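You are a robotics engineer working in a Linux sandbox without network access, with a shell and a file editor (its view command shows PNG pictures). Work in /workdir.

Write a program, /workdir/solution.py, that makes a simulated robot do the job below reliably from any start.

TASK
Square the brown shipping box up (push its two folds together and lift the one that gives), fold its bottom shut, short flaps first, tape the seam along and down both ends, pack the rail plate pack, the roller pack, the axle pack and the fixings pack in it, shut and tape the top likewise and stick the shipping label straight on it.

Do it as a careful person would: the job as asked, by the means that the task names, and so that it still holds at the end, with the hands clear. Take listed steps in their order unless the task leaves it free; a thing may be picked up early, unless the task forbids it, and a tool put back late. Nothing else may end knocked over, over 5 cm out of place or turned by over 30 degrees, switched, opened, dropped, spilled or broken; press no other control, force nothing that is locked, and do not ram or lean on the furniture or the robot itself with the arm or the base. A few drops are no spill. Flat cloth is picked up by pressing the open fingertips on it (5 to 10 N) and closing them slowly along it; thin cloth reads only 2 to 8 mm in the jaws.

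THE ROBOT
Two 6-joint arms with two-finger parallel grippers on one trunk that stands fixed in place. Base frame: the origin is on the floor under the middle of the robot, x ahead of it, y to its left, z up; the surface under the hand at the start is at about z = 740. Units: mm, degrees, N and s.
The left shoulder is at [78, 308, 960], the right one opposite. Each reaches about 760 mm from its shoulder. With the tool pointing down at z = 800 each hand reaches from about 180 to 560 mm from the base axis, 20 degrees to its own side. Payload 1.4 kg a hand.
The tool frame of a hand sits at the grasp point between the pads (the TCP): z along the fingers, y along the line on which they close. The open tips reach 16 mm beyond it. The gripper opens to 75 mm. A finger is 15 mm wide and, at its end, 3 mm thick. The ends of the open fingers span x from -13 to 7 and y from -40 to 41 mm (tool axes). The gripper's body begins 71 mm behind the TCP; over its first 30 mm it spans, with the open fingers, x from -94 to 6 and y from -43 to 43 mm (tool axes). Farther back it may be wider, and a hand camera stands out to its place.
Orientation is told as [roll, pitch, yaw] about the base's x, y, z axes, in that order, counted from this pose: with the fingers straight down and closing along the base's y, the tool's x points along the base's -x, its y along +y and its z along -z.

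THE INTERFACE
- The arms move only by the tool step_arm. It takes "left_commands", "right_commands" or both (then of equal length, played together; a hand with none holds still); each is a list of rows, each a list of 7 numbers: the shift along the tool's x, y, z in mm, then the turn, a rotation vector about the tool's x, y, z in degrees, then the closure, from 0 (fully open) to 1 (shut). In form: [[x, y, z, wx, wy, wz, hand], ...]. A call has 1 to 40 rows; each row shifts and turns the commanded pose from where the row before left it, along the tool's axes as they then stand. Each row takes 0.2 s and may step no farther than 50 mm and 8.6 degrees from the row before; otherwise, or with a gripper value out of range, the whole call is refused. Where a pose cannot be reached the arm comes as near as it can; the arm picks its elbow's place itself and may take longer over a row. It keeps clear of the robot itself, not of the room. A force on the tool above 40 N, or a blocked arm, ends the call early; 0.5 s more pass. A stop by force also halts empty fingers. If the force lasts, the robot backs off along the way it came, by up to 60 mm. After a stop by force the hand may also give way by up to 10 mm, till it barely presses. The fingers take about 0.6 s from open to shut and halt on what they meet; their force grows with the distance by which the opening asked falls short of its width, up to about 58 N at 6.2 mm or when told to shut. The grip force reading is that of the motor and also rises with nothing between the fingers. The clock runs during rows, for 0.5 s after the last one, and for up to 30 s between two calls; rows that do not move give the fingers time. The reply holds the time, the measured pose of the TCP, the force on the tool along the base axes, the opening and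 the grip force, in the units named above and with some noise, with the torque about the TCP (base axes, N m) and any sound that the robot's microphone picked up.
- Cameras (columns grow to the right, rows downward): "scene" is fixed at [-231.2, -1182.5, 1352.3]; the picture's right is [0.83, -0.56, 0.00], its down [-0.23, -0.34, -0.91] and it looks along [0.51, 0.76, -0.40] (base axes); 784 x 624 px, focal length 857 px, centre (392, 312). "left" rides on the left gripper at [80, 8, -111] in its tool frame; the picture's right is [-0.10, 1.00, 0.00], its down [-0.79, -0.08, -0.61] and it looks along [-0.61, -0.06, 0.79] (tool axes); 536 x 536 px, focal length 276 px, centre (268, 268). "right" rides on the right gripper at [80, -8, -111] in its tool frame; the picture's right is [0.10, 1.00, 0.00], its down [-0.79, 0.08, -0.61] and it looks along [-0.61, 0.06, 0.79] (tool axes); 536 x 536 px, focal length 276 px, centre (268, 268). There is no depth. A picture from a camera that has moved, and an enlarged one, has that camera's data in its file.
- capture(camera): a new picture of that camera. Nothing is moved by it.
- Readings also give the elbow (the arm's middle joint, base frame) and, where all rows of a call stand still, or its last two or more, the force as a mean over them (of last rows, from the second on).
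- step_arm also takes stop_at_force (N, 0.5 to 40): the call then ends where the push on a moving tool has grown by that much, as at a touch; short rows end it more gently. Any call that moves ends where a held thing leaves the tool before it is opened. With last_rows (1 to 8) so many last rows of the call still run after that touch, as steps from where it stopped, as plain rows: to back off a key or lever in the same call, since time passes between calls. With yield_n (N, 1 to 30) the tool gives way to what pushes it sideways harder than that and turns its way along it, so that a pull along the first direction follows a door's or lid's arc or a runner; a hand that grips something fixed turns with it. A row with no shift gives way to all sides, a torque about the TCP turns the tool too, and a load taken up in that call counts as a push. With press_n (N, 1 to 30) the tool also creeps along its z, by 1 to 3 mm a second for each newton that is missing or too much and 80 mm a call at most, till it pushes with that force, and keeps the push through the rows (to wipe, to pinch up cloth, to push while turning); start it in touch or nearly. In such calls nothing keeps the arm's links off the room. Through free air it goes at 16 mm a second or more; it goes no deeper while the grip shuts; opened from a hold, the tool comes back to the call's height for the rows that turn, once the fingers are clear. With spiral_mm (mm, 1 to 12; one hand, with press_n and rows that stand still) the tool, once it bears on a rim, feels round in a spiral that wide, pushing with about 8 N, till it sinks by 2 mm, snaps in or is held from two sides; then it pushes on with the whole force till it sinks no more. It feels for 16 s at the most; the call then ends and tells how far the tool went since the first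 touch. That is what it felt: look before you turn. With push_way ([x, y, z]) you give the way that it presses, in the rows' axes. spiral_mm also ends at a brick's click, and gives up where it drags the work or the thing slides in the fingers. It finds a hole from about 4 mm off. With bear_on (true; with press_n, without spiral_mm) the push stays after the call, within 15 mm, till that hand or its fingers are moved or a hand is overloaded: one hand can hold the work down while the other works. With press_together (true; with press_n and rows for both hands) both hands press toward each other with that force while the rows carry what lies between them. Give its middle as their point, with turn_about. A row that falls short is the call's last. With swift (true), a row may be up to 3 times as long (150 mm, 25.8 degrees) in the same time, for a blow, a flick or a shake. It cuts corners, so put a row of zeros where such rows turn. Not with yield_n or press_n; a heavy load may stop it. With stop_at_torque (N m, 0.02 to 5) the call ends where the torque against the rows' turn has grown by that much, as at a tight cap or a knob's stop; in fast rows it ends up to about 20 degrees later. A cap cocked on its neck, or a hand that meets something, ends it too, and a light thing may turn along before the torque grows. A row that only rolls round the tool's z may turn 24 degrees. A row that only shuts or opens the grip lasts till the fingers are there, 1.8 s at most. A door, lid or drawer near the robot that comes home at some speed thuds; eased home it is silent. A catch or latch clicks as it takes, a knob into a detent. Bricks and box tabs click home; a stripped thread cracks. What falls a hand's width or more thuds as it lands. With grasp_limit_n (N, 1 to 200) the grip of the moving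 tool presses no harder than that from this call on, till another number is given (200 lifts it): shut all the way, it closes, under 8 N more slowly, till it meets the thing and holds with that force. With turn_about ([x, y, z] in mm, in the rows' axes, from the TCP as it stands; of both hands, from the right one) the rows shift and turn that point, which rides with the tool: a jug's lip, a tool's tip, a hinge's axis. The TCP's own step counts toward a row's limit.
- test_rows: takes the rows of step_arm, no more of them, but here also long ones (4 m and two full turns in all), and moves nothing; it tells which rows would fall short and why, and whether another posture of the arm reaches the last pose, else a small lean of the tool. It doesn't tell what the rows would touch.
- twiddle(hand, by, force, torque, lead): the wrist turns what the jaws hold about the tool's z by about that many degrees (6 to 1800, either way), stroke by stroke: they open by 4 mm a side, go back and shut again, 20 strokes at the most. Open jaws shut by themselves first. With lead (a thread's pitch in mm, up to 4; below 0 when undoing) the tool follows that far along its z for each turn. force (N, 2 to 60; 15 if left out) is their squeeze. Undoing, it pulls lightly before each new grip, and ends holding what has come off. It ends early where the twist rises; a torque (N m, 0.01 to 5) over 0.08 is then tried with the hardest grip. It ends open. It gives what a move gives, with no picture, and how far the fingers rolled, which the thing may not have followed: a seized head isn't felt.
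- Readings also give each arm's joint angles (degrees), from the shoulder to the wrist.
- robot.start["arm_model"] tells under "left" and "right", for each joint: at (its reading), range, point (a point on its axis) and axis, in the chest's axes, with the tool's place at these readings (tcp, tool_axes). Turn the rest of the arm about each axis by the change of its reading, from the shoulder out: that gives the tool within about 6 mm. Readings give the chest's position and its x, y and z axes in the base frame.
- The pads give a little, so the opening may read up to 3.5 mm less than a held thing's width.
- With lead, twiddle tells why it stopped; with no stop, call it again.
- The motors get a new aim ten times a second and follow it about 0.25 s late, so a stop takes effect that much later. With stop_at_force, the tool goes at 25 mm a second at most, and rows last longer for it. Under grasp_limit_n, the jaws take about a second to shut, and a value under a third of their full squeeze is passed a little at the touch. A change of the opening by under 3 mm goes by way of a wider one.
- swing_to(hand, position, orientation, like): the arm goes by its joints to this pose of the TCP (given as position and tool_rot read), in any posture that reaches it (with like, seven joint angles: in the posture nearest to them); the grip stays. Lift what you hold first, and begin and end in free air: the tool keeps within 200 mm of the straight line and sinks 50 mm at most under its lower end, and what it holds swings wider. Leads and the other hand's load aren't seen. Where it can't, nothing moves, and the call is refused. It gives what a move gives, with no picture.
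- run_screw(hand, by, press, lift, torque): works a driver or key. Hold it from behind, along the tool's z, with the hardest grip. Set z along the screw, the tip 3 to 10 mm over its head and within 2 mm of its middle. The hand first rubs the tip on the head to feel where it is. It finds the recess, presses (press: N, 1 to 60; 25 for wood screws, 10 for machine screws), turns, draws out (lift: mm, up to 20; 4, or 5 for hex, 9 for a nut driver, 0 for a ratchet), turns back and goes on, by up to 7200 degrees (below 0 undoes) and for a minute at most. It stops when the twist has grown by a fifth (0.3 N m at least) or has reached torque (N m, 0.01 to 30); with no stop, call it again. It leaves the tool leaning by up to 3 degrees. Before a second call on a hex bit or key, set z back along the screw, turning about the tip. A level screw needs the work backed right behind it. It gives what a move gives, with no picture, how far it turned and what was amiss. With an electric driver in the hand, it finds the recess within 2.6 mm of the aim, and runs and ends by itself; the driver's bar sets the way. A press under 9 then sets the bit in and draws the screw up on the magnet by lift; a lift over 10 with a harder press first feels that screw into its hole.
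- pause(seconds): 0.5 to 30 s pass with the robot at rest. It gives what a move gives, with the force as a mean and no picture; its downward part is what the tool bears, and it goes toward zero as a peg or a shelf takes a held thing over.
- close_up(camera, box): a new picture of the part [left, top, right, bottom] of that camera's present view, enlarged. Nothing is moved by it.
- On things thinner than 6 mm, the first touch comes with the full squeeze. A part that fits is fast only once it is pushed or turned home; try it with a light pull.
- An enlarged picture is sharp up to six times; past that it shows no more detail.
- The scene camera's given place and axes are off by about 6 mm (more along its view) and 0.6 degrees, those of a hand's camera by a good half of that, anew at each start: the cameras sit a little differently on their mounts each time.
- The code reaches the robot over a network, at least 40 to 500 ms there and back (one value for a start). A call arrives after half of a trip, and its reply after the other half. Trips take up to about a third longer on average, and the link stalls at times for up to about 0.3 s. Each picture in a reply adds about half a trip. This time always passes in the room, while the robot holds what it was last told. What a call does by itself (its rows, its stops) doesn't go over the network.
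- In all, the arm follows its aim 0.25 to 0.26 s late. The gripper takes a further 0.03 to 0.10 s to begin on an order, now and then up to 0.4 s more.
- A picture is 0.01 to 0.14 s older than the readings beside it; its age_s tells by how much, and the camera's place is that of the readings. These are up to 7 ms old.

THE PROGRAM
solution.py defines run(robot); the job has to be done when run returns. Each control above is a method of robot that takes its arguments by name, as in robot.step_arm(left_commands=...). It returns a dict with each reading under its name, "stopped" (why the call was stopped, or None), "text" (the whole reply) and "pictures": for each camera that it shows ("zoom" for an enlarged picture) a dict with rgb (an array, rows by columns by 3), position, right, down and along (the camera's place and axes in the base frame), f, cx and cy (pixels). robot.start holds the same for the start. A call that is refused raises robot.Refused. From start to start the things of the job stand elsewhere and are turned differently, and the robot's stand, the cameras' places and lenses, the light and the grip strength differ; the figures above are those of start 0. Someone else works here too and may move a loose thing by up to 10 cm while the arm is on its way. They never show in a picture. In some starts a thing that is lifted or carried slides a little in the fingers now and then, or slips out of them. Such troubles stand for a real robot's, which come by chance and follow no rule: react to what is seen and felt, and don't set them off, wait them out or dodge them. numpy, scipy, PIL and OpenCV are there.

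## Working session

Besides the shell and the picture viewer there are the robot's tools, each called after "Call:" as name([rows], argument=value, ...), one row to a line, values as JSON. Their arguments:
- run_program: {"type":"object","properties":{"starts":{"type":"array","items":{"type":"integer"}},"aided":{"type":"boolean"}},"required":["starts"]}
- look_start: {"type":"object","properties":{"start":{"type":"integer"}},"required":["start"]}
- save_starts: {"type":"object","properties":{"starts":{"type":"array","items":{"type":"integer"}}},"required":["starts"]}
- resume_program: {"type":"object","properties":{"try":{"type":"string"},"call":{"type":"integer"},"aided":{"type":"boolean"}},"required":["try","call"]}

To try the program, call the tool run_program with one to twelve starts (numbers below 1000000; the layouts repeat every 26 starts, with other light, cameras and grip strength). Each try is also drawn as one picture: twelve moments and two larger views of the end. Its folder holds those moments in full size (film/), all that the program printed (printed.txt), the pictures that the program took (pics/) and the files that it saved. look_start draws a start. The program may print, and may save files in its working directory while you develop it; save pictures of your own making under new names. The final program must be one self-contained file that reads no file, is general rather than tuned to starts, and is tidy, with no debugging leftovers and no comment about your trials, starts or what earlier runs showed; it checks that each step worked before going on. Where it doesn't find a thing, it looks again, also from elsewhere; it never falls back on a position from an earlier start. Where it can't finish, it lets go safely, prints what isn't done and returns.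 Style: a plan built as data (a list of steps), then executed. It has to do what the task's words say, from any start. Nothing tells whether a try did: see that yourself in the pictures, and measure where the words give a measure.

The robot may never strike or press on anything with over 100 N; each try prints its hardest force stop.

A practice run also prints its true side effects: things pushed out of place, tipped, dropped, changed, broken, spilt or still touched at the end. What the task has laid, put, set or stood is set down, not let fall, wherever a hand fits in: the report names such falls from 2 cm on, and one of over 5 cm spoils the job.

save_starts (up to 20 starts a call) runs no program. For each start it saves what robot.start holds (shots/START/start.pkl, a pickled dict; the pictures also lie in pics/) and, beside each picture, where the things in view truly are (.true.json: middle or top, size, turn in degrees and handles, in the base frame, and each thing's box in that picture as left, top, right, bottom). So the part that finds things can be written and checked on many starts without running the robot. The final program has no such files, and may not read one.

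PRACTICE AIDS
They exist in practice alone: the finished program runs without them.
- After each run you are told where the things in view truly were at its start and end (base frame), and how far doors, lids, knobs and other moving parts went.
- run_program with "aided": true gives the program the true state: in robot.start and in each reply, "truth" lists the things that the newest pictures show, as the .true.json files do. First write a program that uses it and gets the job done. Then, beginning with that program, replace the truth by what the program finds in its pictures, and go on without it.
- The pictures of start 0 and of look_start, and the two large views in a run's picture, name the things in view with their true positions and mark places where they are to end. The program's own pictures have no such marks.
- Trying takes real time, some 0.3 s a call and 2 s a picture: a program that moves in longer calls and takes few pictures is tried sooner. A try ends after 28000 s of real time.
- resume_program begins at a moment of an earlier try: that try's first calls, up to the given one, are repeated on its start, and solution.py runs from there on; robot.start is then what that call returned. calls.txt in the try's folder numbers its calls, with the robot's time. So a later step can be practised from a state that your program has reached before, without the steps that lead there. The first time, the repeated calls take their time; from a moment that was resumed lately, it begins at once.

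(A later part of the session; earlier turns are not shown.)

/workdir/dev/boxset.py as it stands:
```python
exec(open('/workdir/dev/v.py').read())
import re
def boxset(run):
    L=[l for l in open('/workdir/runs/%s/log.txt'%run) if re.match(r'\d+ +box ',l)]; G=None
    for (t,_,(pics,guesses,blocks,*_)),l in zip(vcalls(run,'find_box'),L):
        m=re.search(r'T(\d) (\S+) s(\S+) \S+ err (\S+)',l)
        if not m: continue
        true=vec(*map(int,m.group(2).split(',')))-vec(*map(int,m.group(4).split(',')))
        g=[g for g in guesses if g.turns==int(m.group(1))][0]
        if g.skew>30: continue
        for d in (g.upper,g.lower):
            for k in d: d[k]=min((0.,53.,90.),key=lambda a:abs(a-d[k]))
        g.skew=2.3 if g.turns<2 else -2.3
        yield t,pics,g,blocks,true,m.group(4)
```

```bash
cd /workdir && cat src/l_carry.py src/m_flaps.py
```

```text
# ---------------------------------------------------------------- carrying and turning the box
# The box hangs between the shut left fingertips, a pivot, and the open right ones, which turn it.

CLAMP_FORCE, CLAMP_POINT, TUMBLE_HEIGHT = 8.0, vec(6, 0, 16), 190.0


def pivot_pose(axle, away, lean_x, lean_y, roll):
    return axle @ touching(-(END_WALL + away) * EX, -EX, pointing(lean_x, lean_y, roll))


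def fork_pose(axle, away, cone, sweep):
    across = vec(0, cos(sweep), -sin(sweep))
    along, side = across * sin(cone) - EX * cos(cone), -across * cos(cone) - EX * sin(cone)
    return axle @ tip_at((END_WALL + away) * EX, np.column_stack([side, np.cross(along, side), along]), CLAMP_POINT)


def carry_stages(scene, box, goal, tumble):
    """The stages of a move of the box, as frames on its axle with its turn, and the room that the box has on its way."""
    toward_top = 26 * EY * (box.turns > 1)  # the hands have more room so, when the box stands on its bottom
    first, last = (state.frame @ pose(state.height * EZ + turn(EX, -90 * state.turns) @ toward_top) for state in (box, box.moved(goal, tumble)))
    hull, things = moved_balls(inverse(first) @ box.middle, box.hull()), scene.blocks("box", "table")
    for lifted in [TABLE + TUMBLE_HEIGHT - norm(toward_top)] if tumble else first[2, 3] + vec(22 if box.turns < 3 else 4, 100):
        high = [shifted(axle, (lifted - axle[2, 3]) * EZ) for axle in (first, last)]
        stages = [(first, 0.0), *((blend(*high, share), 90 * share * tumble) for share in np.linspace(0, 1, 7)), (last, 90.0 * tumble)]
        rooms = [clearances(moved_balls(axle @ pose(rot=turn(EX, -turned)), hull), things).min() for axle, turned in stages]
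        if min(rooms) > min(10, rooms[0] - 3, rooms[-1] - 3) or box.turns == 3:
            break
    return stages, min(rooms[-1], min(rooms[1:]) + max(0, 15 - rooms[0]))


def plan_carry(job, box, goal, tumble):
    """The stages of a move of the box, the hands' poses for them, and the room left."""
    left, right = job.rig.arms
    after, blocks = box.moved(goal, tumble), job.scene.blocks("box")
    stages, box_room = carry_stages(job.scene, box, goal, tumble)
    checks = [(stages[i], away, blocks + state.blocks()) for i, state in ((0, box), (-1, after)) for away in (0, 40)]
    checks += [(stages[i], 0, blocks) for i in (1, 4, 7)]

    def fork_cases(cone, sweep):
        for (axle, turned), away, near in checks:
            tool = fork_pose(axle, away, cone, sweep + turned)
            yield tool, near
            if near is blocks:
                yield right.pressing(tool, -CLAMP_FORCE * axle[:3, 0]), []

    pivot, left_room = best_posture(left, lambda *lean: [(pivot_pose(axle, away, *lean), near) for (axle, _), away, near in checks],
                                    [(38, 50, 62), (-25, 15, 45), (-50, 0, 50)], tries=40)
    sweeps = (65, 80, 110) if box.turns == 3 else (-15, 60 - 40 * tumble, 110)
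    (cone, sweep), right_room = best_posture(right, fork_cases, [(22, 32, 42 if tumble else 82), sweeps], 75, tries=40)

    def hands(stage, away=0.0, force=0.0):
        axle, turned = stage
        return {left: left.pressing(pivot_pose(axle, away, *pivot), force * axle[:3, 0]),
                right: right.pressing(fork_pose(axle, away, cone, sweep + turned), -force * axle[:3, 0], CLAMP_POINT)}

    return stages, hands, min(left_room, right_room, box_room)


def together(moments):
    """Turns a list of poses by arm into lists of poses by arm."""
    return {arm: [moment[arm] for moment in moments] for arm in moments[0]}


def carry_box(job, goal, tumble=False):
    rig, scene, box = job.rig, job.scene, job.scene.box
    stages, hands, room = plan_carry(job, box, goal, tumble)
    if room < -6:
        raise Trouble("there is no room to move the box")
    for arm, tool in hands(stages[0], 40).items():
        rig.travel(arm, tool, scene.blocks(), 75 * (arm is rig.right))
    expect_box(job)
    rig.move(together([hands(stages[0]), hands(stages[0], 0, CLAMP_FORCE)]), speed=60, rest=1)
    scene.doubts = [box, box.moved(goal, tumble)]
    rig.move(together([hands(stage, 0, CLAMP_FORCE) for stage in stages[1:-1]]), speed=90, spin=22)
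    axle, turned = stages[-1]
    rig.move(hands((shifted(axle, -2 * EZ), turned), 0, CLAMP_FORCE), speed=60, rest=1)
    rig.move(together([hands(stages[-1]), hands(stages[-1], 40)]), speed=60, rest=1)
    scene.box, scene.doubts = box.moved(goal, tumble), [box.moved(goal)] * tumble
    if see_box(job).turns != box.turns + tumble or strayed(goal, scene.box.frame, 35, 12):
        raise Trouble("the box has not arrived")


def box_places(scene, usual, shifts, skews):
    """Places for the box round a usual one, the best first; it may overhang the table's edge a little."""
    places = [(max(usual[0], scene.front_edge + 85) + dx, usual[1] + dy, usual[2] + skew) for dx, dy, skew in itertools.product(range(-60, 31, 15), shifts, skews)]
    places = [place for place in places if place[0] >= scene.front_edge + 40]
    places.sort(key=lambda place: norm((vec(*place) - usual) * (1, 1, 4)) + 2 * max(0, scene.front_edge + 85 - place[0]))
    return [flat_pose(x, y, TABLE, yaw) for x, y, yaw in places]


def first_with_room(places, *measures):
    """The first place that has ample room by all measures, the cheapest of which comes first, or else the one with most."""
    best, most, ample = None, -8.0, 14.0
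    for place in places:
        room = 99.0
        for measure in measures:
            if room > most + 2:
                room, ample = min(room, measure(place)), ample - (measure is measures[-1])
        if room > most + 2:
            best, most = place, room
        if most > ample:
            break
    if best is None:
        raise Trouble("there is no place with room for this")
    return best


def turn_box(job, turns):
    """Rolls the box away from the robot, a quarter turn at a time, to where the hands can reach into it."""
    scene = job.scene
    while scene.box.turns < turns:
        box, places = scene.box, box_places(scene, (365, -20, -92), range(-140, 61, 20), (0, -8, 8))
        goal = first_with_room(places, lambda place: 490 - norm(place[:2, 3] - ARM_BASE["left"][:2]) if box.turns == 2 else 99,
                               lambda place: carry_stages(scene, box.moved(place), place, True)[1],
                               lambda place: plan_carry(job, box.moved(place), place, True)[2])
        if plan_carry(job, box, goal, True)[2] < 4:
            start = first_with_room(places, lambda place: carry_stages(scene, box, place, False)[1],
                                    lambda place: plan_carry(job, box.moved(place), goal, True)[2])
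            if strayed(box.frame, start, 12, 5):
                carry_box(job, start)
        carry_box(job, goal, True)


# ---------------------------------------------------------------- folding the flaps

FINGER_EDGES = [(vec(x, 3 * side, 16), vec(slope_x, slope_y * side, -1))
                for x, slope_x, slope_y in ((7, 0, 0.32), (-8, -0.6, 0.2)) for side in (1, -1)]
SHORT_REST, LONG_REST = 90.0, 53.0  # where creased flaps spring back to


def divider(box, at=0.0, above=0.0):
    """An imagined wall across the top of the box that keeps two hands apart."""
    return block(box.frame, (at - 3, -200, box.top + above), (at + 3, 200, box.top + 200))


def flap_angle(rig, box, arm, name):
    """How far a flap is folded, to judge by the fingertips on it."""
    out, _, up = apply(inverse(box.flap(name, 0)), rig.tip(arm))
    return heading((up, -out)) + heading((math.hypot(out, up), 7))


def short_flap_pose(box, arm, angle, away, early, late, lean_y, roll, aside):
    flap = box.flap(arm.side, angle)
    axes = box.frame[:3, :3] @ pointing(-arm.outward * ramp(angle, (0, 120), (early, late)), lean_y, roll * arm.outward)
    return touching(apply(flap, (CARD + away, aside, ramp(angle, (0, 60, 140), (58, 62, 70)))), flap[:3, 0], axes)


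def fold_short_flaps(job):
    """Bends both short flaps deep into the box, against each other, so that they come to rest level."""
    rig, box = job.rig, job.scene.box
    blocks, postures = job.scene.blocks("box") + [divider(box)], {}
    for arm in rig.arms:
        checks = [(angle, away, blocks + box.blocks(**{arm.side: angle})) for angle, away in ((140, 0), (90, 0), (0, 0), (0, 35))]
        postures[arm] = choose(arm, lambda *posture: [(short_flap_pose(box, arm, angle, away, *posture), near) for angle, away, near in checks],
                               [(30, 40, 55), (18, 26, 36), (-8, 5, 20), (45, 85, 100), (-25, 0, 25)])
        rig.travel(arm, short_flap_pose(box, arm, 0, 35, *postures[arm]), job.scene.blocks(), 0)
    box = expect_box(job)

    def bend(stages):
        rig.move({arm: [arm.pressing(short_flap_pose(box, arm, angle, away, *postures[arm]), -force * box.flap(arm.side, angle)[:3, 0])
                        for angle, away, force in stages] for arm in rig.arms}, rest=1)

    bend([(angle, 0, ramp(angle, (0, 40, 90, 110), (0, 2.4, 2.4, 3.5))) for angle in range(0, 141, 10)])
    bend([(140, 0, 6)])
    rig.wait(12)
    reached = [flap_angle(rig, box, arm, arm.side) for arm in rig.arms]
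    bend([(120, 0, 0), (100, 0, 0), (80, 0, 0), (60, 0, 0), (40, 40, 0)])
    box.upper.update(left=SHORT_REST, right=SHORT_REST)
    box.skew = 0.0
    see_box(job)
    if min(reached) < 120:
        raise Trouble("a short flap has not gone down far enough")


def long_flap_pose(box, arm, name, angle, away, along, *posture, depth=20.0):
    """The pose in which the side of the fingers bears on a long flap's edge, and the way in which they push it."""
    early, late = np.reshape(posture, (2, 3))
    lean_x, lean_y, roll = early + ramp(angle, (15, 90), (0, 1)) * (late - early * (1, 1, 0))
    axes = box.frame[:3, :3] @ pointing(-arm.outward * lean_x, lean_y, roll)
    wall, flap = box.flap(name, 0)[:3, :3], box.flap(name, angle)
    slope = max(angle, *(heading((wall.T @ axes @ way)[::-2] * (1, -1)) for _, way in FINGER_EDGES))
    normal = wall @ vec(cos(slope), 0, sin(slope))
    corner = min((corner for corner, _ in FINGER_EDGES), key=lambda corner: normal @ axes @ corner)
    edge = apply(flap, (CARD, 0, FLAP)) + along * box.frame[:3, 0]
    return tip_at(edge + wall @ vec(sin(slope), 0, -cos(slope)) * depth + away * normal, axes, corner), -normal


def plan_long_flap(job, arm, name, along, *others):
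    box, blocks = job.scene.box, job.scene.blocks("box")
    checks = [(angle, away, depth, blocks + box.blocks(**{name: angle}) + [divider(box, -60 * arm.outward, 90)] * (angle > 80))
              for angle, away, depth in ((0, 0, 20), (90, 0, 20), (0, 25, 20), (15, 0, 36), (50, 0, 20))]

    def cases(*posture):
        for angle, away, depth, near in checks:
            tool, push = long_flap_pose(box, arm, name, angle, away, along, *posture, depth=depth)
            too_steep = max(0.0, -push[2] - sin(32)) if angle == 0 else 0.0
            yield shifted(tool, -EZ * (200 * too_steep + 20 * (too_steep > 0))), near, *others

    posture = choose(arm, cases, [(-10, 25, 60), (-30, 10, 50), (-120, 0, 120), (0, 30, 55), (-10, 15, 45), (-50, 0, 50)], tries=250)
    return lambda angle, away=0: long_flap_pose(job.scene.box, arm, name, angle, away, along, *posture)


def push_long_flap(job, arm, name, way, brace):
    """Folds a long flap with no more force than it takes; brace gives the other hand's pose for the force to be met."""
    rig, box = job.rig, job.scene.box
    other, force, angle = rig.other(arm), 3.5, 0.0
    rig.move({arm: way(0)[0], other: brace(np.zeros(3))}, speed=70, rest=1)
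    frame, anchor = box.frame, rig.tip(other)
    for _ in range(24):
        push = way(min(angle + 6, 90))[1] * force
        rig.move({arm: arm.pressing(way(min(angle + 12, 92))[0], push), other: brace(-level(push))}, speed=70, rest=1)
        box.frame = shifted(frame, frame[:3, 1] * (frame[:3, 1] @ (rig.tip(other) - anchor)))
        before, angle = angle, flap_angle(rig, box, arm, name)
        force = min(16.0, max(2.5, force + ramp(angle - before, (2, 10, 14, 22), (1.8, 0, 0, -1.8))))
        if angle > 86:
            box.upper[name] = 90.0
            return
    raise Trouble("the %s flap does not fold" % name)


def fold_long_flaps(job):
    """The left hand folds the far flap while the right backs the box, then holds it down while the right folds the near one."""
    rig, scene, box = job.rig, job.scene, job.scene.box
    left, right = rig.arms
    blocks = scene.blocks()
    far = plan_long_flap(job, left, "far", -20)
    swept = np.vstack([left.shape(far(angle)[0], 0)[0] for angle in (0, 50, 90)])
    wall = box.flap("near", 0)

    def backing(away, *lean):
        return touching(apply(wall, (CARD + away, -20, -14)), wall[:3, 0], box.frame[:3, :3] @ pointing(*lean))

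    lean = choose(right, lambda *lean: [(backing(away, *lean), blocks, swept) for away in (0, 30)], [(-50, -15, 10), (40, 52, 65), (-90, 0, 90)])
    box.upper["far"] = 90.0
    near = plan_long_flap(job, right, "near", 15, left.shape(far(90)[0], 0)[0])
    box.upper["far"] = 0.0
    rig.travel(right, backing(30, *lean), blocks, 0)
    rig.travel(left, far(0, 25)[0], blocks, 0)
    box = expect_box(job)
    push_long_flap(job, left, "far", far, lambda force: right.pressing(backing(0, *lean), force))
    down = far(90)[0]
    rig.move({left: left.pressing(down, -18 * EZ), right: backing(25, *lean)})
    rig.travel(right, near(0, 20)[0], scene.blocks())
    push_long_flap(job, right, "near", near, lambda force: left.pressing(down, 0.8 * force - 18 * EZ))
    ways = {left: far, right: near}
    rig.move({arm: arm.pressing(way(90)[0], -9 * EZ) for arm, way in ways.items()})
    rig.wait(15)
    rig.move({arm: [way(70)[0], way(50)[0], way(45, 30)[0]] for arm, way in ways.items()}, rest=2)
    box.upper.update(far=LONG_REST, near=LONG_REST)
    box = see_box(job)
    if min(box.upper["far"], box.upper["near"]) < 40:
        raise Trouble("a long flap springs back too far")
```

```bash
cd /workdir && cat src/n_tape.py src/o_label.py
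```

```text
# ---------------------------------------------------------------- taping
# Upright, the gun can be worked only with the hand's camera toward its nose; so that the hand can take it that way round,
# it is first turned on the table with the other grip.

ROLLER, TAPE_LEG = 12.0, 52.0


def handle_grip(side, at, tilt):
    return pose((at, 36, 0), tool_axes((sin(tilt), 0, -cos(tilt)), side * EY))


WORKING_GRIP = handle_grip(-1, -190, 10)


def gun_load(grip):
    return Load("gun", grip, 4.5, (-115, 45, 0), GUN_BALLS)


def grip_handle(job, grip):
    rig, scene, right = job.rig, job.scene, job.rig.right
    last = scene.gun
    rig.travel(right, last @ grip @ pose(-70 * EZ), scene.blocks(), 70)
    if strayed(last, see_gun(job, roam=False), 20, 8):
        raise Trouble("the tape gun is no longer where it was")
    rig.move({right: rig.settle(right, scene.gun @ grip @ pose(-45 * EZ)) @ scene.gun @ grip}, rest=1)
    if not 14 < rig.grip(right, 200) < 28:
        raise Trouble("the fingers have missed the tape gun's handle")


def sliding_grip(job, *guns):
    """The grip, with the camera toward the handle's end, that suits some places of the gun, and its room."""
    blocks = job.scene.blocks("gun")
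    numbers, room = best_posture(job.rig.right, lambda *grip: [(gun @ handle_grip(1, *grip), blocks) for gun in guns], [(-265, -200, -190), (-20, 25, 44)], 70, tries=50)
    return handle_grip(1, *numbers), room


def draw_gun_nearer(job):
    """Hooks the shut fingers behind the handle and pulls it in."""
    rig, scene, right = job.rig, job.scene, job.rig.right
    gun, blocks = scene.gun, scene.blocks("gun")
    way = np.sign(apply(inverse(gun), ARM_BASE["right"])[1] - 36)

    def hooking(pulled, up, *lean):
        return tip_at(apply(gun, (-255, 36 + way * pulled, up - 15)), pointing(*lean))

    lean = choose(right, lambda *lean: [(hooking(*stage, *lean), blocks) for stage in ((-45, 60), (-45, 0), (45, 0))], [(-10, 25, 45), (-45, -25, 10), (-150, 0, 150)])
    rig.travel(right, hooking(-45, 60, *lean), scene.blocks(), 0)
    if strayed(gun, see_gun(job, roam=False), 12, 4):
        raise Trouble("the tape gun is no longer where it was")
    rig.move({right: [hooking(*stage, *lean) for stage in ((-45, 0), (45, 0), (20, 0), (10, 70))]}, speed=50, rest=1)
    see_gun(job)


def slide_gun(job, goal):
    """Slides and turns the gun on the table."""
    rig, scene, right = job.rig, job.scene, job.rig.right
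    if sliding_grip(job, scene.gun)[1] < 0:
        draw_gun_nearer(job)
    grip, room = sliding_grip(job, scene.gun, goal)
    if room < -8:
        raise Trouble("the tape gun is out of reach")
    grip_handle(job, grip)
    scene.gun = goal
    rig.move({right: goal @ grip}, rest=2)
    rig.settle(right, goal @ grip)
    rig.jaws(right, 70)
    rig.move({right: goal @ grip @ pose(-80 * EZ)}, rest=1)
    see_gun(job)


def room_to_take(job, gun):
    tool, blocks = gun @ WORKING_GRIP, job.scene.blocks("gun")
    return posture_room(job.rig.right, [(stage, blocks) for stage in (tool, tool @ pose(-70 * EZ), shifted(tool, 90 * EZ))], 70)


def take_gun(job):
    rig, scene, right = job.rig, job.scene, job.rig.right
    if room_to_take(job, scene.gun) < 4:
        places = sorted(itertools.product(range(365, 486, 20), range(-595, -454, 20), (30, 40, 50, 60)), key=lambda place: norm(vec(*place) - (425, -535, 40)))
        slide_gun(job, first_with_room([flat_pose(x, y, TABLE + GUN_HEIGHT, yaw) @ pose(-WORKING_GRIP[:3, 3]) for x, y, yaw in places if x > scene.front_edge + 30],
                                       lambda gun: clearances(moved_balls(gun, GUN_BALLS), scene.blocks("gun", "table")).min() - 20,
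                                       lambda gun: room_to_take(job, gun) - 6))
    grip_handle(job, WORKING_GRIP)
    right.load = gun_load(WORKING_GRIP)
    rig.move({right: shifted(scene.gun @ WORKING_GRIP, 90 * EZ)}, rest=1)


def check_gun_in_hand(job):
    right = job.rig.right
    grip = find_in_hand(job.eyes.shoot(right), "gun", GUN_RED, right.load.grip)
    if grip is None:
        raise Trouble("the tape gun has slipped")
    right.load = gun_load(grip)


def lay_gun_down(job):
    rig, scene, right = job.rig, job.scene, job.rig.right
    tool = scene.gun @ right.load.grip
    rig.travel(right, shifted(tool, 70 * EZ), scene.blocks("gun"))
    rig.move({right: tool}, speed=60, rest=1)
    right.load = Load()
    rig.move({right: tool}, rest=2)
    rig.jaws(right, 70)
    rig.move({right: tool @ pose(-80 * EZ)}, rest=1)
    see_gun(job)


def roller_pose(along, height, tilt):
    """The upright gun's pose in the box's frame."""
    nose, blade = -EZ * cos(tilt) - EX * sin(tilt), EX * cos(tilt) - EZ * sin(tilt)
    return pose((along, 0, height), np.column_stack([nose, blade, np.cross(nose, blade)]))


class Stroke:
    """Leads the gun's roller along the seam's plane and keeps it straight."""

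    def __init__(self, job):
        self.rig, self.scene, self.trim = job.rig, job.scene, np.zeros(4)

    def tool(self, along, height, tilt):
        axes = from_rotvec(self.trim[1:]) @ roller_pose(along, height, tilt)[:3, :3]
        return self.scene.box.frame @ pose((along, self.trim[0], height), axes) @ self.rig.right.load.grip

    def roll(self, *stages, also=()):
        """Each stage is a place along the box, a height, a tilt, and the force along the box and upward; tells where the roller is."""
        right, frame, path = self.rig.right, self.scene.box.frame, []
        gun = inverse(right.load.grip)
        for along, height, tilt, push, lift in stages:
            path.append(right.pressing(self.tool(along, height, tilt), frame[:3, :3] @ (push, 0, lift), gun[:3, 3]))
        self.rig.move({right: path, **dict(also)}, speed=50, spin=20, rest=1)
        asked, got = (inverse(frame) @ tool @ gun for tool in (self.tool(*stages[-1][:3]), self.rig.at(right)))
        askew = to_rotvec(from_rotvec(-self.trim[1:]) @ asked[:3, :3] @ got[:3, :3].T)
        self.trim = np.clip(self.trim * (0.6, 0.85, 0.85, 0.85) + 0.6 * vec(-got[1, 3], *askew), -10, 10)
        return got[:3, 3]


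def hold_seam(job):
    """The open left fingers press both long flaps down."""
    rig, box, left = job.rig, job.scene.box, job.rig.left

    def over(height):
        return box.frame @ tip_at((-60, 0, box.top + height), pointing(28, 0, -90))

    rig.travel(left, over(75), job.scene.blocks("gun"), 70)
    trim = rig.settle(left, over(75))
    rig.move({left: trim @ over(42)})
    left.opening = 44
    rig.move({left: left.pressing(trim @ over(0), -15 * EZ)}, rest=2)
    box.upper.update(far=90.0, near=90.0)


def gun_tilt(along):
    return ramp(-along, (-130, -15, 125), (10, 5, -54))


def way_off(box):
    """The stages in which the roller leaves the left end wall, so that the tape parts on the blade."""
    wall, low = END_WALL + ROLLER, box.top - TAPE_LEG
    return [(-wall, low, -54), (-wall - 50, low, -40), (-wall - 50, box.top + ROLLER + 25, -40)]


def pinning_pose(box, height, along, across, *lean):
    return box.frame @ touching(vec(along, across, box.top + height), EZ, pointing(*lean))


def plan_pinning(job, box, tries):
    """Where and how the left hand can hold the box down beside the seam while the gun passes, and its room."""
    stages = [(along, box.top + ROLLER, gun_tilt(along)) for along in (25, -20, -70, -120)] + way_off(box)
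    guns = [box.frame @ roller_pose(*stage) for stage in stages]
    swept = np.vstack([balls for gun in guns for balls in (job.rig.right.shape(gun @ WORKING_GRIP, 20)[0], moved_balls(gun, GUN_BALLS))])
    blocks = job.scene.blocks("box", "gun") + box.blocks(far=90, near=90)
    return best_posture(job.rig.left, lambda *pin: [(pinning_pose(box, height, *pin), blocks, swept) for height in (0, 25)],
                        [(-90, -40, 40), (50, 68, 76), (0, 30, 50), (-48, -30, 0), (-120, -30, 120)], tries=tries)


def roll_tape_on(job):
    """Rolls the tape up the right end wall, along the seam and down the left end wall, and cuts it there."""
    rig, scene, box = job.rig, job.scene, job.scene.box
    left, right = rig.arms
    stroke, blocks = Stroke(job), scene.blocks("box", "gun") + box.blocks(far=90, near=90)
    wall, top, low = END_WALL + ROLLER, box.top + ROLLER, box.top - TAPE_LEG
    pin, room = plan_pinning(job, box, 200)
    if room < -12:
        raise Trouble("the left hand has no room to hold the box")

    def pinning(height):
        return pinning_pose(box, height, *pin)

    hold_seam(job)
    rig.travel(right, stroke.tool(wall + 45, low + 10, 10), blocks)
    check_gun_in_hand(job)
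    box = expect_box(job)
    stroke.roll((wall + 15, low, 10, 0, 0))
    stroke.roll((wall + 10, low, 10, 0, 0))
    stroke.roll((wall, low, 10, -5, 0))
    felt = stroke.roll((wall, top - 40, 10, -5, 0))[0]
    for height in (-17, *range(-5, 40, 6)):
        if stroke.roll((wall, top + height, 10, -5, 0))[0] < felt - 6:
            break
    else:
        raise Trouble("the roller does not climb the box's edge")
    if stroke.roll((108, top, 10, 0, 0), (108, top, 10, 0, -7))[2] < top - 8:
        raise Trouble("the roller has missed the top of the box")
    for along in (85, 55, 25):
        stroke.roll((along, top, gun_tilt(along), 0, -7))
    rig.move({left: [rig.at(left), shifted(rig.at(left), 30 * EZ)]})
    rig.travel(left, pinning(25), blocks, 0)
    rig.move({left: [pinning(0), left.pressing(pinning(0), -12 * EZ)]}, speed=70)
    for along in (-10, -45, -80, -110, -128):
        stroke.roll((along, top, gun_tilt(along), 0, -7))
    for along in (-140, -148, -156, -164):
        if stroke.roll((along, top - 8, -54, 0, -3))[2] < top - 9:
            break
    else:
        raise Trouble("the roller does not get over the box's far end")
    stroke.roll((-wall, top - 22, -54, 0, 0))
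    bracing = {left: left.pressing(pinning(0), -16 * EZ - 2.5 * box.frame[:3, 0])}
    for height in (top - 22, top - 44, low - 3):
        stroke.roll((-wall, height, -54, 4.5, 0), also=bracing)
    rig.move({right: [stroke.tool(*stage) for stage in way_off(box)], left: left.pressing(pinning(0), -12 * EZ)})
    rig.move({left: [pinning(0), pinning(25)]})


def taped(pictures, box):
    """Whether pictures show a strip that differs from the card on both its sides, along both halves of the seam and down both ends."""
    stretches = [(box.frame, [(u * end, 0, box.top + 2) for u in range(10, 115, 8)]) for end in (1, -1)]
    stretches += [(box.flap(side, 0), [(CARD + 1, 0, -down) for down in range(4, 30, 3)]) for side in SIDES]

    def shows(picture, frame, line):
        points = apply(frame, [np.add(line, v * EY) for v in (-45, -11, 11, 45)])
        seen = picture.sees(points.reshape(-1, 3), box.blocks(far=90, near=90)).reshape(4, -1).all(axis=0)
        shades = np.log(sample(picture.rgb, picture.project(points)[0]) + 5)
        differs = np.linalg.norm(shades[1:3] - shades[::3].mean(axis=0), axis=2).min(axis=0) > 0.15
        return np.mean(seen & differs) > 0.65

    return all(any(shows(picture, *stretch) for picture in pictures) for stretch in stretches)


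def tape_seam(job):
    take_gun(job)
    roll_tape_on(job)
    lay_gun_down(job)
    see_box(job)
    if not any(taped(pictures, job.scene.box) for pictures in views(job, [])):
        raise Trouble("the tape does not run along the whole seam and down both ends")


def set_box_askew(job):
    """Puts the box where, and turned so that, one hand can work along its seam while the other holds it."""
    scene, box = job.scene, job.scene.box
    ends = [roller_pose(END_WALL + 60, box.top - TAPE_LEG, 10), roller_pose(-END_WALL - 60, box.top - TAPE_LEG, -40)]
    gun, blocks = np.vstack([moved_balls(end, GUN_BALLS) for end in ends]), scene.blocks("box", "table", "gun")
    carry_box(job, first_with_room(box_places(scene, (380, -150, -57), range(-45, 31, 15), (0, -5, -10, 4)),
                                   lambda place: clearances(moved_balls(place, gun), blocks).min() - 10,
                                   lambda place: posture_room(job.rig.right, [(place @ end @ WORKING_GRIP, blocks) for end in ends], 20) + 5,
                                   lambda place: carry_stages(scene, box, place, False)[1] - 6,
                                   lambda place: plan_pinning(job, box.moved(place), 50)[1] + 12,
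                                   lambda place: plan_carry(job, box, place, False)[2]))


# ---------------------------------------------------------------- the label

LABEL_PLACE, PINCH = vec(0, -44), 16.0  # its middle on the box's top, and how far the fingertips reach onto it
LABEL_SHAPE = CUBE[::2] * (*LABEL / 2, 0)


def pinch_pose(point, dip, manner):
    """The fingers, one above the other, point along x and dip by an angle; the manner tells which is on top and how they are swung aside."""
    side, swing = manner
    return tip_at(point, turn(EY, dip) @ turn(EZ, swing) @ tool_axes(EX, side * EZ))


def peeling_pose(scene, back, up, manner):
    return scene.feeder @ pinch_pose((PINCH - LABEL[0] / 2 - back, 0, LABEL_HEIGHT + up), 22, manner)


def laying_pose(box, angle, up, manner):
    """The label's free end lies where it is to stick, and the pinched end is raised by an angle."""
    free = LABEL[0] - PINCH
    return box.frame @ pinch_pose((*LABEL_PLACE + (LABEL[0] / 2 - 5 - free * cos(angle), 0), box.top + free * sin(angle) + up), 37, manner)


def plan_pinch(job, box):
    """The room that the left hand has to bring the label onto the box, and the best manner of pinching it."""
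    blocks = job.scene.blocks("box", "label") + box.blocks()

    def room(manner):
        stages = [peeling_pose(job.scene, *stage, manner) for stage in ((45, 8), (0, 0), (-20, 90))]
        stages += [laying_pose(box, *stage, manner) for stage in ((7, 0), (45, 50))]
        return min(20 + manner[0], posture_room(job.rig.left, [(tool, blocks) for tool in stages], 30)) - abs(manner[1]) / 5

    return max((room(manner), manner) for manner in itertools.product((1, -1), range(-30, 31, 10)))


def peel_label(job, manner):
    rig, scene, left = job.rig, job.scene, job.rig.left
    last = scene.feeder
    rig.travel(left, peeling_pose(scene, 45, 8, manner), scene.blocks(), 30)
    scene.feeder = seek(job, "label", job.eyes.look(apply(last, LABEL_SHAPE + LABEL_HEIGHT * EZ)), find_feeder, roam=False)
    if strayed(last, scene.feeder, 15, 6):
        raise Trouble("the label is no longer where it was")
    trim = rig.settle(left, peeling_pose(scene, 35, 2, manner))
    rig.move({left: trim @ peeling_pose(scene, 0, 0, manner)}, speed=50, rest=1)
    rig.grip(left, 200)
    rig.move({left: [trim @ peeling_pose(scene, *stage, manner) for stage in ((-3, 15), (-10, 35), (-20, 65), (-20, 100))]}, speed=30, rest=1)
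    left.load = Load("label", pinch_pose(PINCH * EX, 0, manner), balls=[(x, y, -x / 4, 14) for x in (30, 55, 80, 105) for y in (-26, 0, 26)])


def label_in_fingers(job):
    """The frame of the label's free end, with x along it."""
    left, third = job.rig.left, LABEL[0] / 3
    pinched = job.rig.at(left) @ inverse(left.load.grip)

    def joints(numbers):
        frames = [pinched @ flat_pose(*numbers[:4])]
        for bend in (*numbers[4:], 0):
            frames.append(frames[-1] @ pose(third * EX, turn(EY, bend)))
        return frames

    def shape(numbers):
        return [apply(frame, (LABEL_SHAPE + LABEL[0] / 2 * EX) * (1 / 3, 1, 1)) for frame in joints(numbers)[:3]]

    guess = (0, 0, 0, 0, 12, 4)
    numbers, borne, _ = fit(job.eyes.look(np.vstack(shape(guess)), cameras=(None, job.rig.right)), "white", shape, guess, (4, 4, 2, 3, 8, 4), (12, 7, 4, 3))
    if borne < 0.4:
        raise Trouble("the label is not in the fingers")
    return joints(numbers)[-1]


def stick_label(job):
    """The left hand peels the label off and lays it down from its free end; the right one pins that end, then dabs it all on."""
    rig, scene = job.rig, job.scene
    left, right = rig.arms
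    if plan_pinch(job, scene.box)[0] < 4:
        carry_box(job, first_with_room(box_places(scene, (380, -200, -62), range(-80, 1, 20), (0, -10, -20)),
                                       lambda place: plan_pinch(job, scene.box.moved(place))[0],
                                       lambda place: plan_carry(job, scene.box, place, False)[2]))
    manner = plan_pinch(job, scene.box)[1]

    def dabbing(along, up, *lean):
        return scene.box.frame @ touching(vec(*LABEL_PLACE + (along, 0), scene.box.top + up), EZ, pointing(*lean))

    def dab(along):
        rig.move({right: [dabbing(along, 20, *lean), dabbing(along, 0, *lean), right.pressing(dabbing(along, 0, *lean), -7 * EZ)]}, speed=60, rest=2)

    laying = left.shape(laying_pose(scene.box, 7, 0, manner))[0]
    lean = choose(right, lambda *lean: [(dabbing(42, 0, *lean), scene.blocks(), laying), (dabbing(-40, 0, *lean), scene.blocks())],
                  [(-40, -20, -5), (-10, 10, 30), (-90, -60, 0)])
    rig.travel(right, lookout(right), scene.blocks(), 0)
    peel_label(job, manner)
    rig.travel(left, laying_pose(scene.box, 45, 50, manner), scene.blocks("label"))
    rig.travel(right, dabbing(95, 80, *lean), scene.blocks("label"))
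    box = see_box(job)
    end = inverse(box.frame) @ laying_pose(box, 45, 50, manner) @ inverse(rig.aim[left]) @ label_in_fingers(job)
    trim = box.frame @ flat_pose(end[0, 3], LABEL_PLACE[1], 0, 0) @ inverse(box.frame @ flat_pose(*end[:2, 3], 0, heading(end[:3, 1]) - 90))
    rig.move({left: [trim @ laying_pose(box, *stage, manner) for stage in ((45, 30), (45, 0), (35, 0), (25, 0), (15, 0), (7, 0))]}, speed=35, rest=1)
    dab(42)
    left.load = Load()
    rig.jaws(left, 10)
    rig.move({left: [shifted(rig.aim[left], box.frame[:3, :3] @ way) for way in ((-24, 0, 0), (-59, 0, 18))]}, speed=30)
    rig.travel(left, lookout(left, 1), scene.blocks("label"))
    for last, along in ((42, 0), (0, -40)):
        rig.move({right: [dabbing(last, 0, *lean), dabbing(last, 20, *lean)]})
        dab(along)
    rig.move({right: [dabbing(-40, 0, *lean), dabbing(-40, 60, *lean)]}, rest=1)


def check_label(job):
    box = see_box(job)
    wanted = box.frame @ pose((*LABEL_PLACE, box.top))
    found = seek(job, "label", job.eyes.look(apply(wanted, LABEL_SHAPE)), lambda pictures: fit_on_table(pictures, "white", [LABEL_SHAPE], [wanted], (), (30, 14, 6, 3)))
    if strayed(wanted, found, 30, 8):
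        raise Trouble("the label is not straight")
```

```bash
cd /workdir && cat dev/lib3.py dev/v.py dev/exp.sh; cat dev/boxeval.py dev/sum.py; ls runs | tail -30
```

```text
# ---- dev harness
import pickle, time, builtins, sys, traceback
np.set_printoptions(precision=1, suppress=True, linewidth=170)
JOB=[None]; TRUE={}; GAUGE=[np.eye(4)]; T0=time.time(); NPIC=[0]
def now(): return JOB[0].rig.reply['time'] if JOB[0] else 0
def log(*a,f='log.txt'):
    for name in {f,'moves.txt'}:
        with open(name,'a') as h: builtins.print('%.0f'%now(),*a,file=h)
def print(*a):
    tb=sys.exc_info()[2]; log('!!',*a,'@'+'>'.join(x.name for x in traceback.extract_tb(tb)[1:] if x.name[0]!='_') if tb else '')
I=lambda v: ','.join('%d' % round(x) for x in v)
def things(t):
    if isinstance(t, dict): t = t.get('things', t)
    return {x['name'].replace('brown shipping box ', ''): x for x in t or []}
def note_truth(r):
    for k,v in things(r.get('truth')).items(): TRUE[k]=dict(v,at=now())
def fresh(k): return k in TRUE and TRUE[k]['at']>=now()-.01
def true_state():
    t=TRUE; g=lambda k: '%d'%t[k]['now'] if fresh(k) and 'now' in t[k] else '?'
    w=g('left wall') if g('left wall')!='?' else g('right wall')
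    fl=lambda e: '/'.join(g('%s %s flap'%(k,e)) for k in ('left','right','back','front'))
    return 'W%s b%s t%s'%(w,fl('bottom'),fl('top')) if t else ''
def true_middle():
    t=TRUE
    for a,b in (('left wall','right wall'),('brown shipping box','back wall')):
        if fresh(a) and fresh(b):
            yaw=heading(np.subtract(t['right wall']['centre'],t['left wall']['centre'])) if a=='left wall' else t['brown shipping box']['yaw']
            return flat_pose(*np.add(t[a]['centre'],t[b]['centre'])/2,wrap(yaw+80,180)-80)
def true_roll():
    for s in SIDES:
        if fresh(s+' wall') and fresh(s+' top flap') and TRUE[s+' top flap']['now']<20:
            d=np.subtract(TRUE[s+' top flap']['centre'],TRUE[s+' wall']['centre']); return ['r%d'%(round(heading((-np.sign(d[0])*-norm(d[:2]),-d[2]))/2)*2%360)]
    return []
def true_frame(k): return flat_pose(*TRUE[k]['centre'],TRUE[k]['yaw']) if fresh(k) else None
def err(mine,true,per=360):
    if true is None or mine is None: return ''
    d=place_of(GAUGE[0]@mine)-place_of(true); return 'err %s'%I([d[0],d[1],wrap(d[2],per)])
def plain(o):
    if isinstance(o,np.ndarray): return ('np',o.tolist())
    if isinstance(o,(Box,Scene,Load)): return (type(o).__name__,plain(o.__dict__))
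    if isinstance(o,Picture): return ('Picture',plain(dict(index=o.index,cast=o.cast,camera=o.camera,balls=o.balls.round(1),side=camera_name(o.arm),errors=o.arm.errors if o.arm else 0)))
    if isinstance(o,dict): return {k:plain(v) for k,v in o.items()}
    if isinstance(o,(list,tuple)): return [plain(v) for v in o]
    return o.item() if isinstance(o,np.generic) else o
def unplain(o):
    if isinstance(o,tuple):
        if o[0]=='np': return np.array(o[1]) if o[1]!=[] else np.zeros((0,4))
        if o[0]=='Picture': return load_picture(unplain(o[1]))
        x=object.__new__(globals()[o[0]]); x.__dict__.update(unplain(o[1])); return x
    if isinstance(o,dict): return {k:unplain(v) for k,v in o.items()}
    return [unplain(v) for v in o] if isinstance(o,list) else o
def record(f,*item):
    with open(f,'ab') as h: pickle.dump((now(),*plain(item)),h)
def save_state(job):
    g=job.rig; record('state.pkl',[[g.command[A],g.aim[A],g.squeeze[A],A.opening,A.load,A.errors] for A in g.arms],job.scene,job.eyes.casts,job.eyes.errors,GAUGE[0])
def restore(robot,st):
    if not all(k in (robot.start.get('pictures') or {}) for k in ('scene','left','right')): robot.start['pictures']={k:robot.capture(camera=k)['pictures'][k] for k in ('scene','left','right')}; NPIC[0]=3
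    job=Job(robot); g=job.rig; arms,job.scene,job.eyes.casts,job.eyes.errors,GAUGE[0]=unplain(list(st[1:]))
    for k,v in Scene().__dict__.items(): job.scene.__dict__.setdefault(k,v)
    for A,(c,a,s,o,l,e) in zip(g.arms,arms): g.command[A],g.aim[A],g.squeeze[A],A.opening,A.load=c,a,s,o,l; A.set_errors(e)
    return job
def hook(owner,name):
    def deco(f):
        old=getattr(owner,name) if owner else globals()[name]
        def _w(*a,**k): return f(old,*a,**k)
        setattr(owner,name,_w) if owner else globals().__setitem__(name,_w)
    return deco
@hook(Job,'__init__')
def _h(old,job,robot): old(job,robot); JOB[0]=job; note_truth(robot.start)
@hook(Job,'manages')
def _h(old,job,action,*a):
    log('==',action.__name__,*[x for x in a if not isinstance(x,list)],'(%d)'%(time.time()-T0))
    try: return old(job,action,*a)
    except Exception: log('CRASH',traceback.format_exc()[-900:]); raise
@hook(Picture,'balance')
def _h(old,p,cast): old(p,cast); p.cast=np.array(cast)
@hook(Eyes,'shoot')
def _h(old,eyes,*a):
    robot=eyes.rig.robot
    class Spy:
        def __getattr__(s,k):
            def call(**kw): r=getattr(robot,k)(**kw); note_truth(r); return r
            return call
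    eyes.rig.robot=Spy()
    try: p=old(eyes,*a)
    finally: eyes.rig.robot=robot
    p.index=NPIC[0]; NPIC[0]+=1; return p
@hook(Rig,'move')
def _h(old,g,paths,*a,**k):
    f=sys._getframe(2); tag=f.f_code.co_name[:9]
    try: old(g,paths,*a,**k)
    finally:
        note_truth(g.reply); job=JOB[0]; save_state(job); s=job.scene; F=s.box.frame if s.box is not None else np.eye(4)
        if tag in('square_bo','squeeze'): F=s.box.base
        snd=[l for l in g.reply['text'].splitlines() if 'heard' in l.lower()]; m=true_middle()
        full=true_state().split()+true_roll()+([I([*(inverse(GAUGE[0])@m)[:3,3],place_of(m)[2]])] if m is not None else []); st=' '.join(w for w in full if w not in getattr(log,'st',())); log.st=full
        log(tag,*['%s %s F%s'%(A.side[0].upper(),I(apply(inverse(F),g.tip(A) if A.load.name!='gun' else (g.at(A)@inverse(A.load.grip))[:3,3])),I(F[:3,:3].T@g.force(A))) for A in paths],'| '+st if st else '',*snd,f='moves.txt')
        if 'out of reach' in g.reply['text']: log('!! text',[l for l in g.reply['text'].splitlines() if 'out of reach' in l][0][:250])
        if any(w in ' '.join(snd) for w in ('thud','crack')): log('!! sound',tag,*snd)
LAST=[None]
@hook(None,'fit')
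def _h(old,*a,**k): LAST[0]=r=old(*a,**k); return r
Q=lambda: 'q%.2f/%.1f'%(LAST[0][1],max(LAST[0][2][:3]))
@hook(None,'calibrate')
def _h(old,eyes,pictures):
    record('vision.pkl','calibrate',pictures); F=old(eyes,pictures); T=true_frame('brown shipping box')
    if F is not None and T is not None: GAUGE[0]=pose(level(apply(T,85*EX)-apply(F,85*EX)))
    log('calibrated',Q(),I(GAUGE[0][:2,3]),*[I(a.errors[3:7]) for a in eyes.rig.arms]); return F
def finder(name,say):
    @hook(None,name)
    def _h(old,*a):
        record('vision.pkl',name,*a); r=old(*a); log(' ',name[5:] if 'find' in name else name,len(a[0]) if isinstance(a[0],list) else '',*(['NONE',Q(),[x for x in a if isinstance(x,str)]] if r is None else say(r,*a))); return r
finder('find_pack',lambda r,p,name,*a:(name[:4],I(place_of(r)),err(r,true_frame(name+' pack'),180),Q()))
finder('find_gun',lambda r,*a:(I(place_of(r)),err(r@pose((-139,52,0)),true_frame('red tape gun')),Q()))
finder('find_feeder',lambda r,*a:(I(place_of(r)),err(r@pose(rot=turn(EZ,-90)),true_frame('shipping label')),Q()))
finder('find_box',lambda r,*a:('T%d'%r.turns,I(place_of(r.frame)),'s%d'%r.skew,I(r.upper.values()),err(r.frame,true_middle()),Q(),true_state()))
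finder('find_in_hand',lambda r,p,name,s,grip:(name[:4],I(r[:3,3]-grip[:3,3]),I(to_rotvec(grip[:3,:3].T@r[:3,:3]))))
finder('taped',lambda r,*a:(r,))
@hook(None,'fit_on_table')
def _h(old,pics,colour,solids,guesses,*a,**k):
    r=old(pics,colour,solids,guesses,*a,**k); who=sys._getframe(2).f_code.co_name
    if who in('centre_in_box','<lambda>'):
        record('vision.pkl','fit_on_table',pics,colour,solids,guesses,*a); log('  lies',colour[:4],'NONE' if r is None else I(place_of(inverse(guesses[0])@r)),Q())
    return r
@hook(None,'find_board')
def _h(old,table,flat): r=old(table,flat); log('  board',I(place_of(r)),'edges',I(find_table_edges(table))); return r
@hook(None,'choose')
def _h(old,arm,*a,**k):
    p,r=best_posture(arm,*a,**k); log('  choose',arm.side,round(r),I(p),f='log.txt' if r<5 else 'moves.txt')
    if r<-8: raise Trouble("the %s arm has no room for this" % arm.side)
    return p
@hook(None,'plan_pinning')
def _h(old,job,box,tries):
    r=old(job,box,tries)
    if tries>100: log('  pin',round(r[1]),I(r[0]))
    return r
def steps(job,first,last=99):
    for text,*step in PLAN[first:last]:
        if not job.gets_through(*step): log('!! FAILED',text); return False
    log('DONE'); return True
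# offline replay of the finders: exec(open('dev/v.py').read()); for t,name,args in vcalls('057_start28','find_gun'): ...
exec(open('/workdir/dev/off.py').read())
import json,os,pickle
from st import items
RUN=[None]
def load_picture(d):
    fs=sorted((f for f in glob.glob('/workdir/runs/%s/pics/*.png'%RUN[0]) if '/000_' not in f),key=lambda f:int(os.path.basename(f).split('_')[0])); f=fs[d['index']]
    data=json.load(open(f[:-3]+'json')); data['rgb']=cv2.imread(f)[...,::-1].copy()
    arm=None
    if d['side']!='scene': arm=Arm(d['side']); arm.set_errors(d['errors'])
    p=Picture(data,d['cast'],arm,d['balls']); p.camera=d['camera']; p.file=f; return p
def unplain(o):
    if isinstance(o,tuple):
        if o[0]=='np': return np.array(o[1]) if o[1]!=[] else np.zeros((0,4))
        if o[0]=='Picture': return load_picture(unplain(o[1]))
        x=object.__new__(globals()[o[0]]); x.__dict__.update(unplain(o[1])); return x
    if isinstance(o,dict): return {k:unplain(v) for k,v in o.items()}
    return [unplain(v) for v in o] if isinstance(o,list) else o
def vcalls(run,name=None,t0=0,t1=1e9):
    RUN[0]=run
    for it in items('/workdir/runs/%s/vision.pkl'%run):
        if (name is None or it[1]==name) and t0-.5<=it[0]<=t1+.5: RUN[0]=run; yield it[0],it[1],unplain(list(it[2:]))
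def state(run,t):
    st=[s for s in items('/workdir/runs/%s/state.pkl'%run) if s[0]<=t+.5][-1]
    arms,scene,casts,errors,gauge=unplain(list(st[1:]))
    for k,v in Scene().__dict__.items(): scene.__dict__.setdefault(k,v)
    g=object.__new__(Rig); g.left,g.right=g.arms=Arm('left'),Arm('right'); g.command,g.aim,g.squeeze={},{},{}
    for A,(c,a,s,o,l,e) in zip(g.arms,arms): g.command[A],g.aim[A],g.squeeze[A],A.opening,A.load=c,a,s,o,l; A.set_errors(e)
    g.at=lambda A:g.aim[A]
    return NS(rig=g,scene=scene,time=st[0])
def show(ims,cols=3,w=520,labels=None,out='tmp/m1.png'): montage(ims,'/workdir/'+out,cols,w,labels)
I=lambda v: ','.join('%d' % round(x) for x in v)
def call_picture(run,call):
    t=[float(l.split()[1]) for l in open('/workdir/runs/%s/calls.txt'%run) if l.split()[0]==str(call)][0]
    st=[s for s in items('/workdir/runs/%s/state.pkl'%run) if s[0]<=t+.01][-1]; job=state(run,st[0]-.49)
    eyes=object.__new__(Eyes); eyes.rig=job.rig; _,_,eyes.casts,eyes.errors,_=unplain(list(st[1:]))
    k=[int(l.split()[0]) for l in open('/workdir/runs/%s/calls.txt'%run) if 'capture' in l or 'close_up' in l].index(call); f=sorted((f for f in glob.glob('/workdir/runs/%s/pics/*.png'%run) if '/000_' not in f),key=lambda f:int(os.path.basename(f).split('_')[0]))[k]; data=json.load(open(f[:-3]+'json')); data['rgb']=cv2.imread(f)[...,::-1].copy()
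    arm=min((None,*job.rig.arms),key=lambda A: norm(vec(*data['position'])-((job.rig.at(A)@MOUNTS[A.side])[:3,3] if A else (-231,-1182,1352))))
    p=eyes.picture(data,arm); p.file=f; return job,p
#!/bin/bash
# usage: dev/exp.sh [TRY TIME] < extra code   (when resuming: defines ST and prints the call number)
cd /workdir; cat > dev/cur_exp.py; ( cat src/[a-z]_*.py dev/lib3.py; [ -n "$1" ] && python3 dev/st.py $1 $2; cat dev/cur_exp.py ) > solution.py; python3 -c "import solution" && echo built
exec(open('/workdir/dev/boxset.py').read())
if os.environ.get('X'): exec(os.environ['X'])
ALL=[]
for run in sys.argv[1:]:
    out=[];E=[]
    for t,pics,g,blocks_,true,old in boxset(run):
        if t>900: break
        g=g.moved(flat_pose(true[0]+4,true[1]-4,TABLE,true[2]+2)); g.skew=0
        b,borne=fit_box(pics,g,blocks_); e=place_of(b.frame)-true
        E.append([*e,borne,getattr(b,'unsure',0),t,g.turns]); out.append(''.join(camera_name(p.arm)[0] for p in pics))
    E=np.array(E); m=np.median(E[:,:3],axis=0); E[:,:2]-=m[:2]; ALL.append(E)
    print(run[-2:],len(E),'med',I(m),'rms',np.sqrt((E[:,:3]**2).mean(0)),' '.join('%d:T%d%s(%s q%.2f u%.1f)'%(e[5],e[6],o,I(e[:3]),e[3],e[4]) for e,o in zip(E,out) if max(abs(e[:3]))>5.5 or e[3]<.7)[:420])
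E=np.vstack(ALL); print('ALL rms',np.sqrt((E[:,:3]**2).mean(0)).round(2).tolist(),'unsure pct',np.percentile(E[:,4],(50,90,99)))
# summary of a run: troubles, bad sightings, last step.  python3 dev/sum.py 058 [N lines]
import sys,glob,re
for d in sorted(glob.glob('/workdir/runs/%s*'%sys.argv[1])):
    L=open(d+'/log.txt').read().splitlines(); out=[]; step=''; seen={}
    for l in L:
        m=re.search(r'err (-?\d+),(-?\d+),(-?\d+)',l); h=re.search(r'in_hand +\w+ (\S+) (\S+)$',l)
        if ' == ' in l: step=l; continue
        bad='!!' in l or 'CRASH' in l or 'NONE' in l or 'Error' in l or (m and max(abs(int(x)) for x in m.groups())>7) or (h and 'NONE' not in l and max(abs(int(x)) for x in ','.join(h.groups()).split(','))>5)
        c=re.search(r'choose \w+ (-?\d+)',l)
        if bad or (c and int(c.group(1))<0):
            l=re.sub(r'\(the readings are.*measured one|; the commanded pose is now the measured one|Trouble: ','',l); l=re.sub(r'(Not done: [^;]*);.*',r'\1',l); l=re.sub(' +',' ',l)
            key=re.sub(r'[-\d.]+','',l); seen[key]=seen.get(key,0)+1
            if seen[key]<=2: out.append(l[:170])
    print('##',d.split('/')[-1],step); print('\n'.join(out[:int((sys.argv+[12])[2])]))
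050_start2
051_start2
052_start2
053_start2
054_start2
055_start2
056_start12
056_start15
056_start16
056_start23
056_start4
057_start28
057_start39
057_start42
057_start48
058_start29
058_start31
058_start32
058_start33
058_start34
058_start35
059_start32
060_start30
060_start36
060_start37
060_start38
060_start40
060_start41
060_start52
060_start53
```

```bash
cd /workdir && cat dev/boxset.py dev/mv.sh; python3 dev/sum.py 060_start3[78] 14; python3 dev/sum.py 060_start40 14
```

```text
exec(open('/workdir/dev/v.py').read())
import re
def boxset(run):
    L=[l for l in open('/workdir/runs/%s/log.txt'%run) if re.match(r'\d+ +box ',l)]; G=None
    for (t,_,(pics,guesses,blocks,*_)),l in zip(vcalls(run,'find_box'),L):
        m=re.search(r'T(\d) (\S+) s(\S+) \S+ err (\S+)',l)
        if not m: continue
        true=vec(*map(int,m.group(2).split(',')))-vec(*map(int,m.group(4).split(',')))
        g=[g for g in guesses if g.turns==int(m.group(1))][0]
        if g.skew>30: continue
        for d in (g.upper,g.lower):
            for k in d: d[k]=min((0.,53.,90.),key=lambda a:abs(a-d[k]))
        g.skew=2.3 if g.turns<2 else -2.3
        yield t,pics,g,blocks,true,m.group(4)
#!/bin/bash
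# dev/mv.sh RUN T0 T1
awk -v a=$2 -v b=$3 '$1>=a && $1<=b' /workdir/runs/$1/moves.txt | cut -c1-${4:-170}
## 060_start37 474 == look_again (669)
236 box 2 T1 445,-29,-88 s-2 0,0,0,0 err -1,-8,-1 q0.15/12.1 W85 b0/0/0/0 t0/0/?/?
248 !! the box is no longer where it was @fold_short_flaps>expect_box
418 !! stopped in row 6 (right hand): the held thing left the tool @tape_seam>take_gun>move
456 !! there is no free way for the right arm @tape_seam>roll_tape_on>travel
474 box 3 NONE q0.27/3.1 []
474 box 3 NONE q0.26/3.1 []
493 !! the box is not to be seen @look_again>see_box>seek
493 !! Not done: tape the bottom
## 060_start38 462 == look_again (628)
113 !! stopped in row 4 (left hand): the held thing left the tool @clear_work_place>set_pack_aside>take_pack>move
281 !! the box does not stay square @square_box
422 box 2 NONE q0.02/21.4 []
422 box 3 NONE q0.05/7.5 []
450 !! the box is not to be seen @turn_box>carry_box>see_box>seek
487 !! the box is not to be seen @look_again>see_box>seek
487 !! Not done: stand the box bottom up
## 060_start40 815 == see_gun (1096)
334 !! the near flap does not fold @fold_long_flaps>push_long_flap
743 !! stopped in row 12 (right hand): the force on the tool passed its limit at 43 N @fold_short_flaps>bend>move
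764 !! stopped in row 11 (right hand): the force on the tool passed its limit at 42 N @fold_short_flaps>bend>move
815 !! Not done: fold the top's short flaps
```

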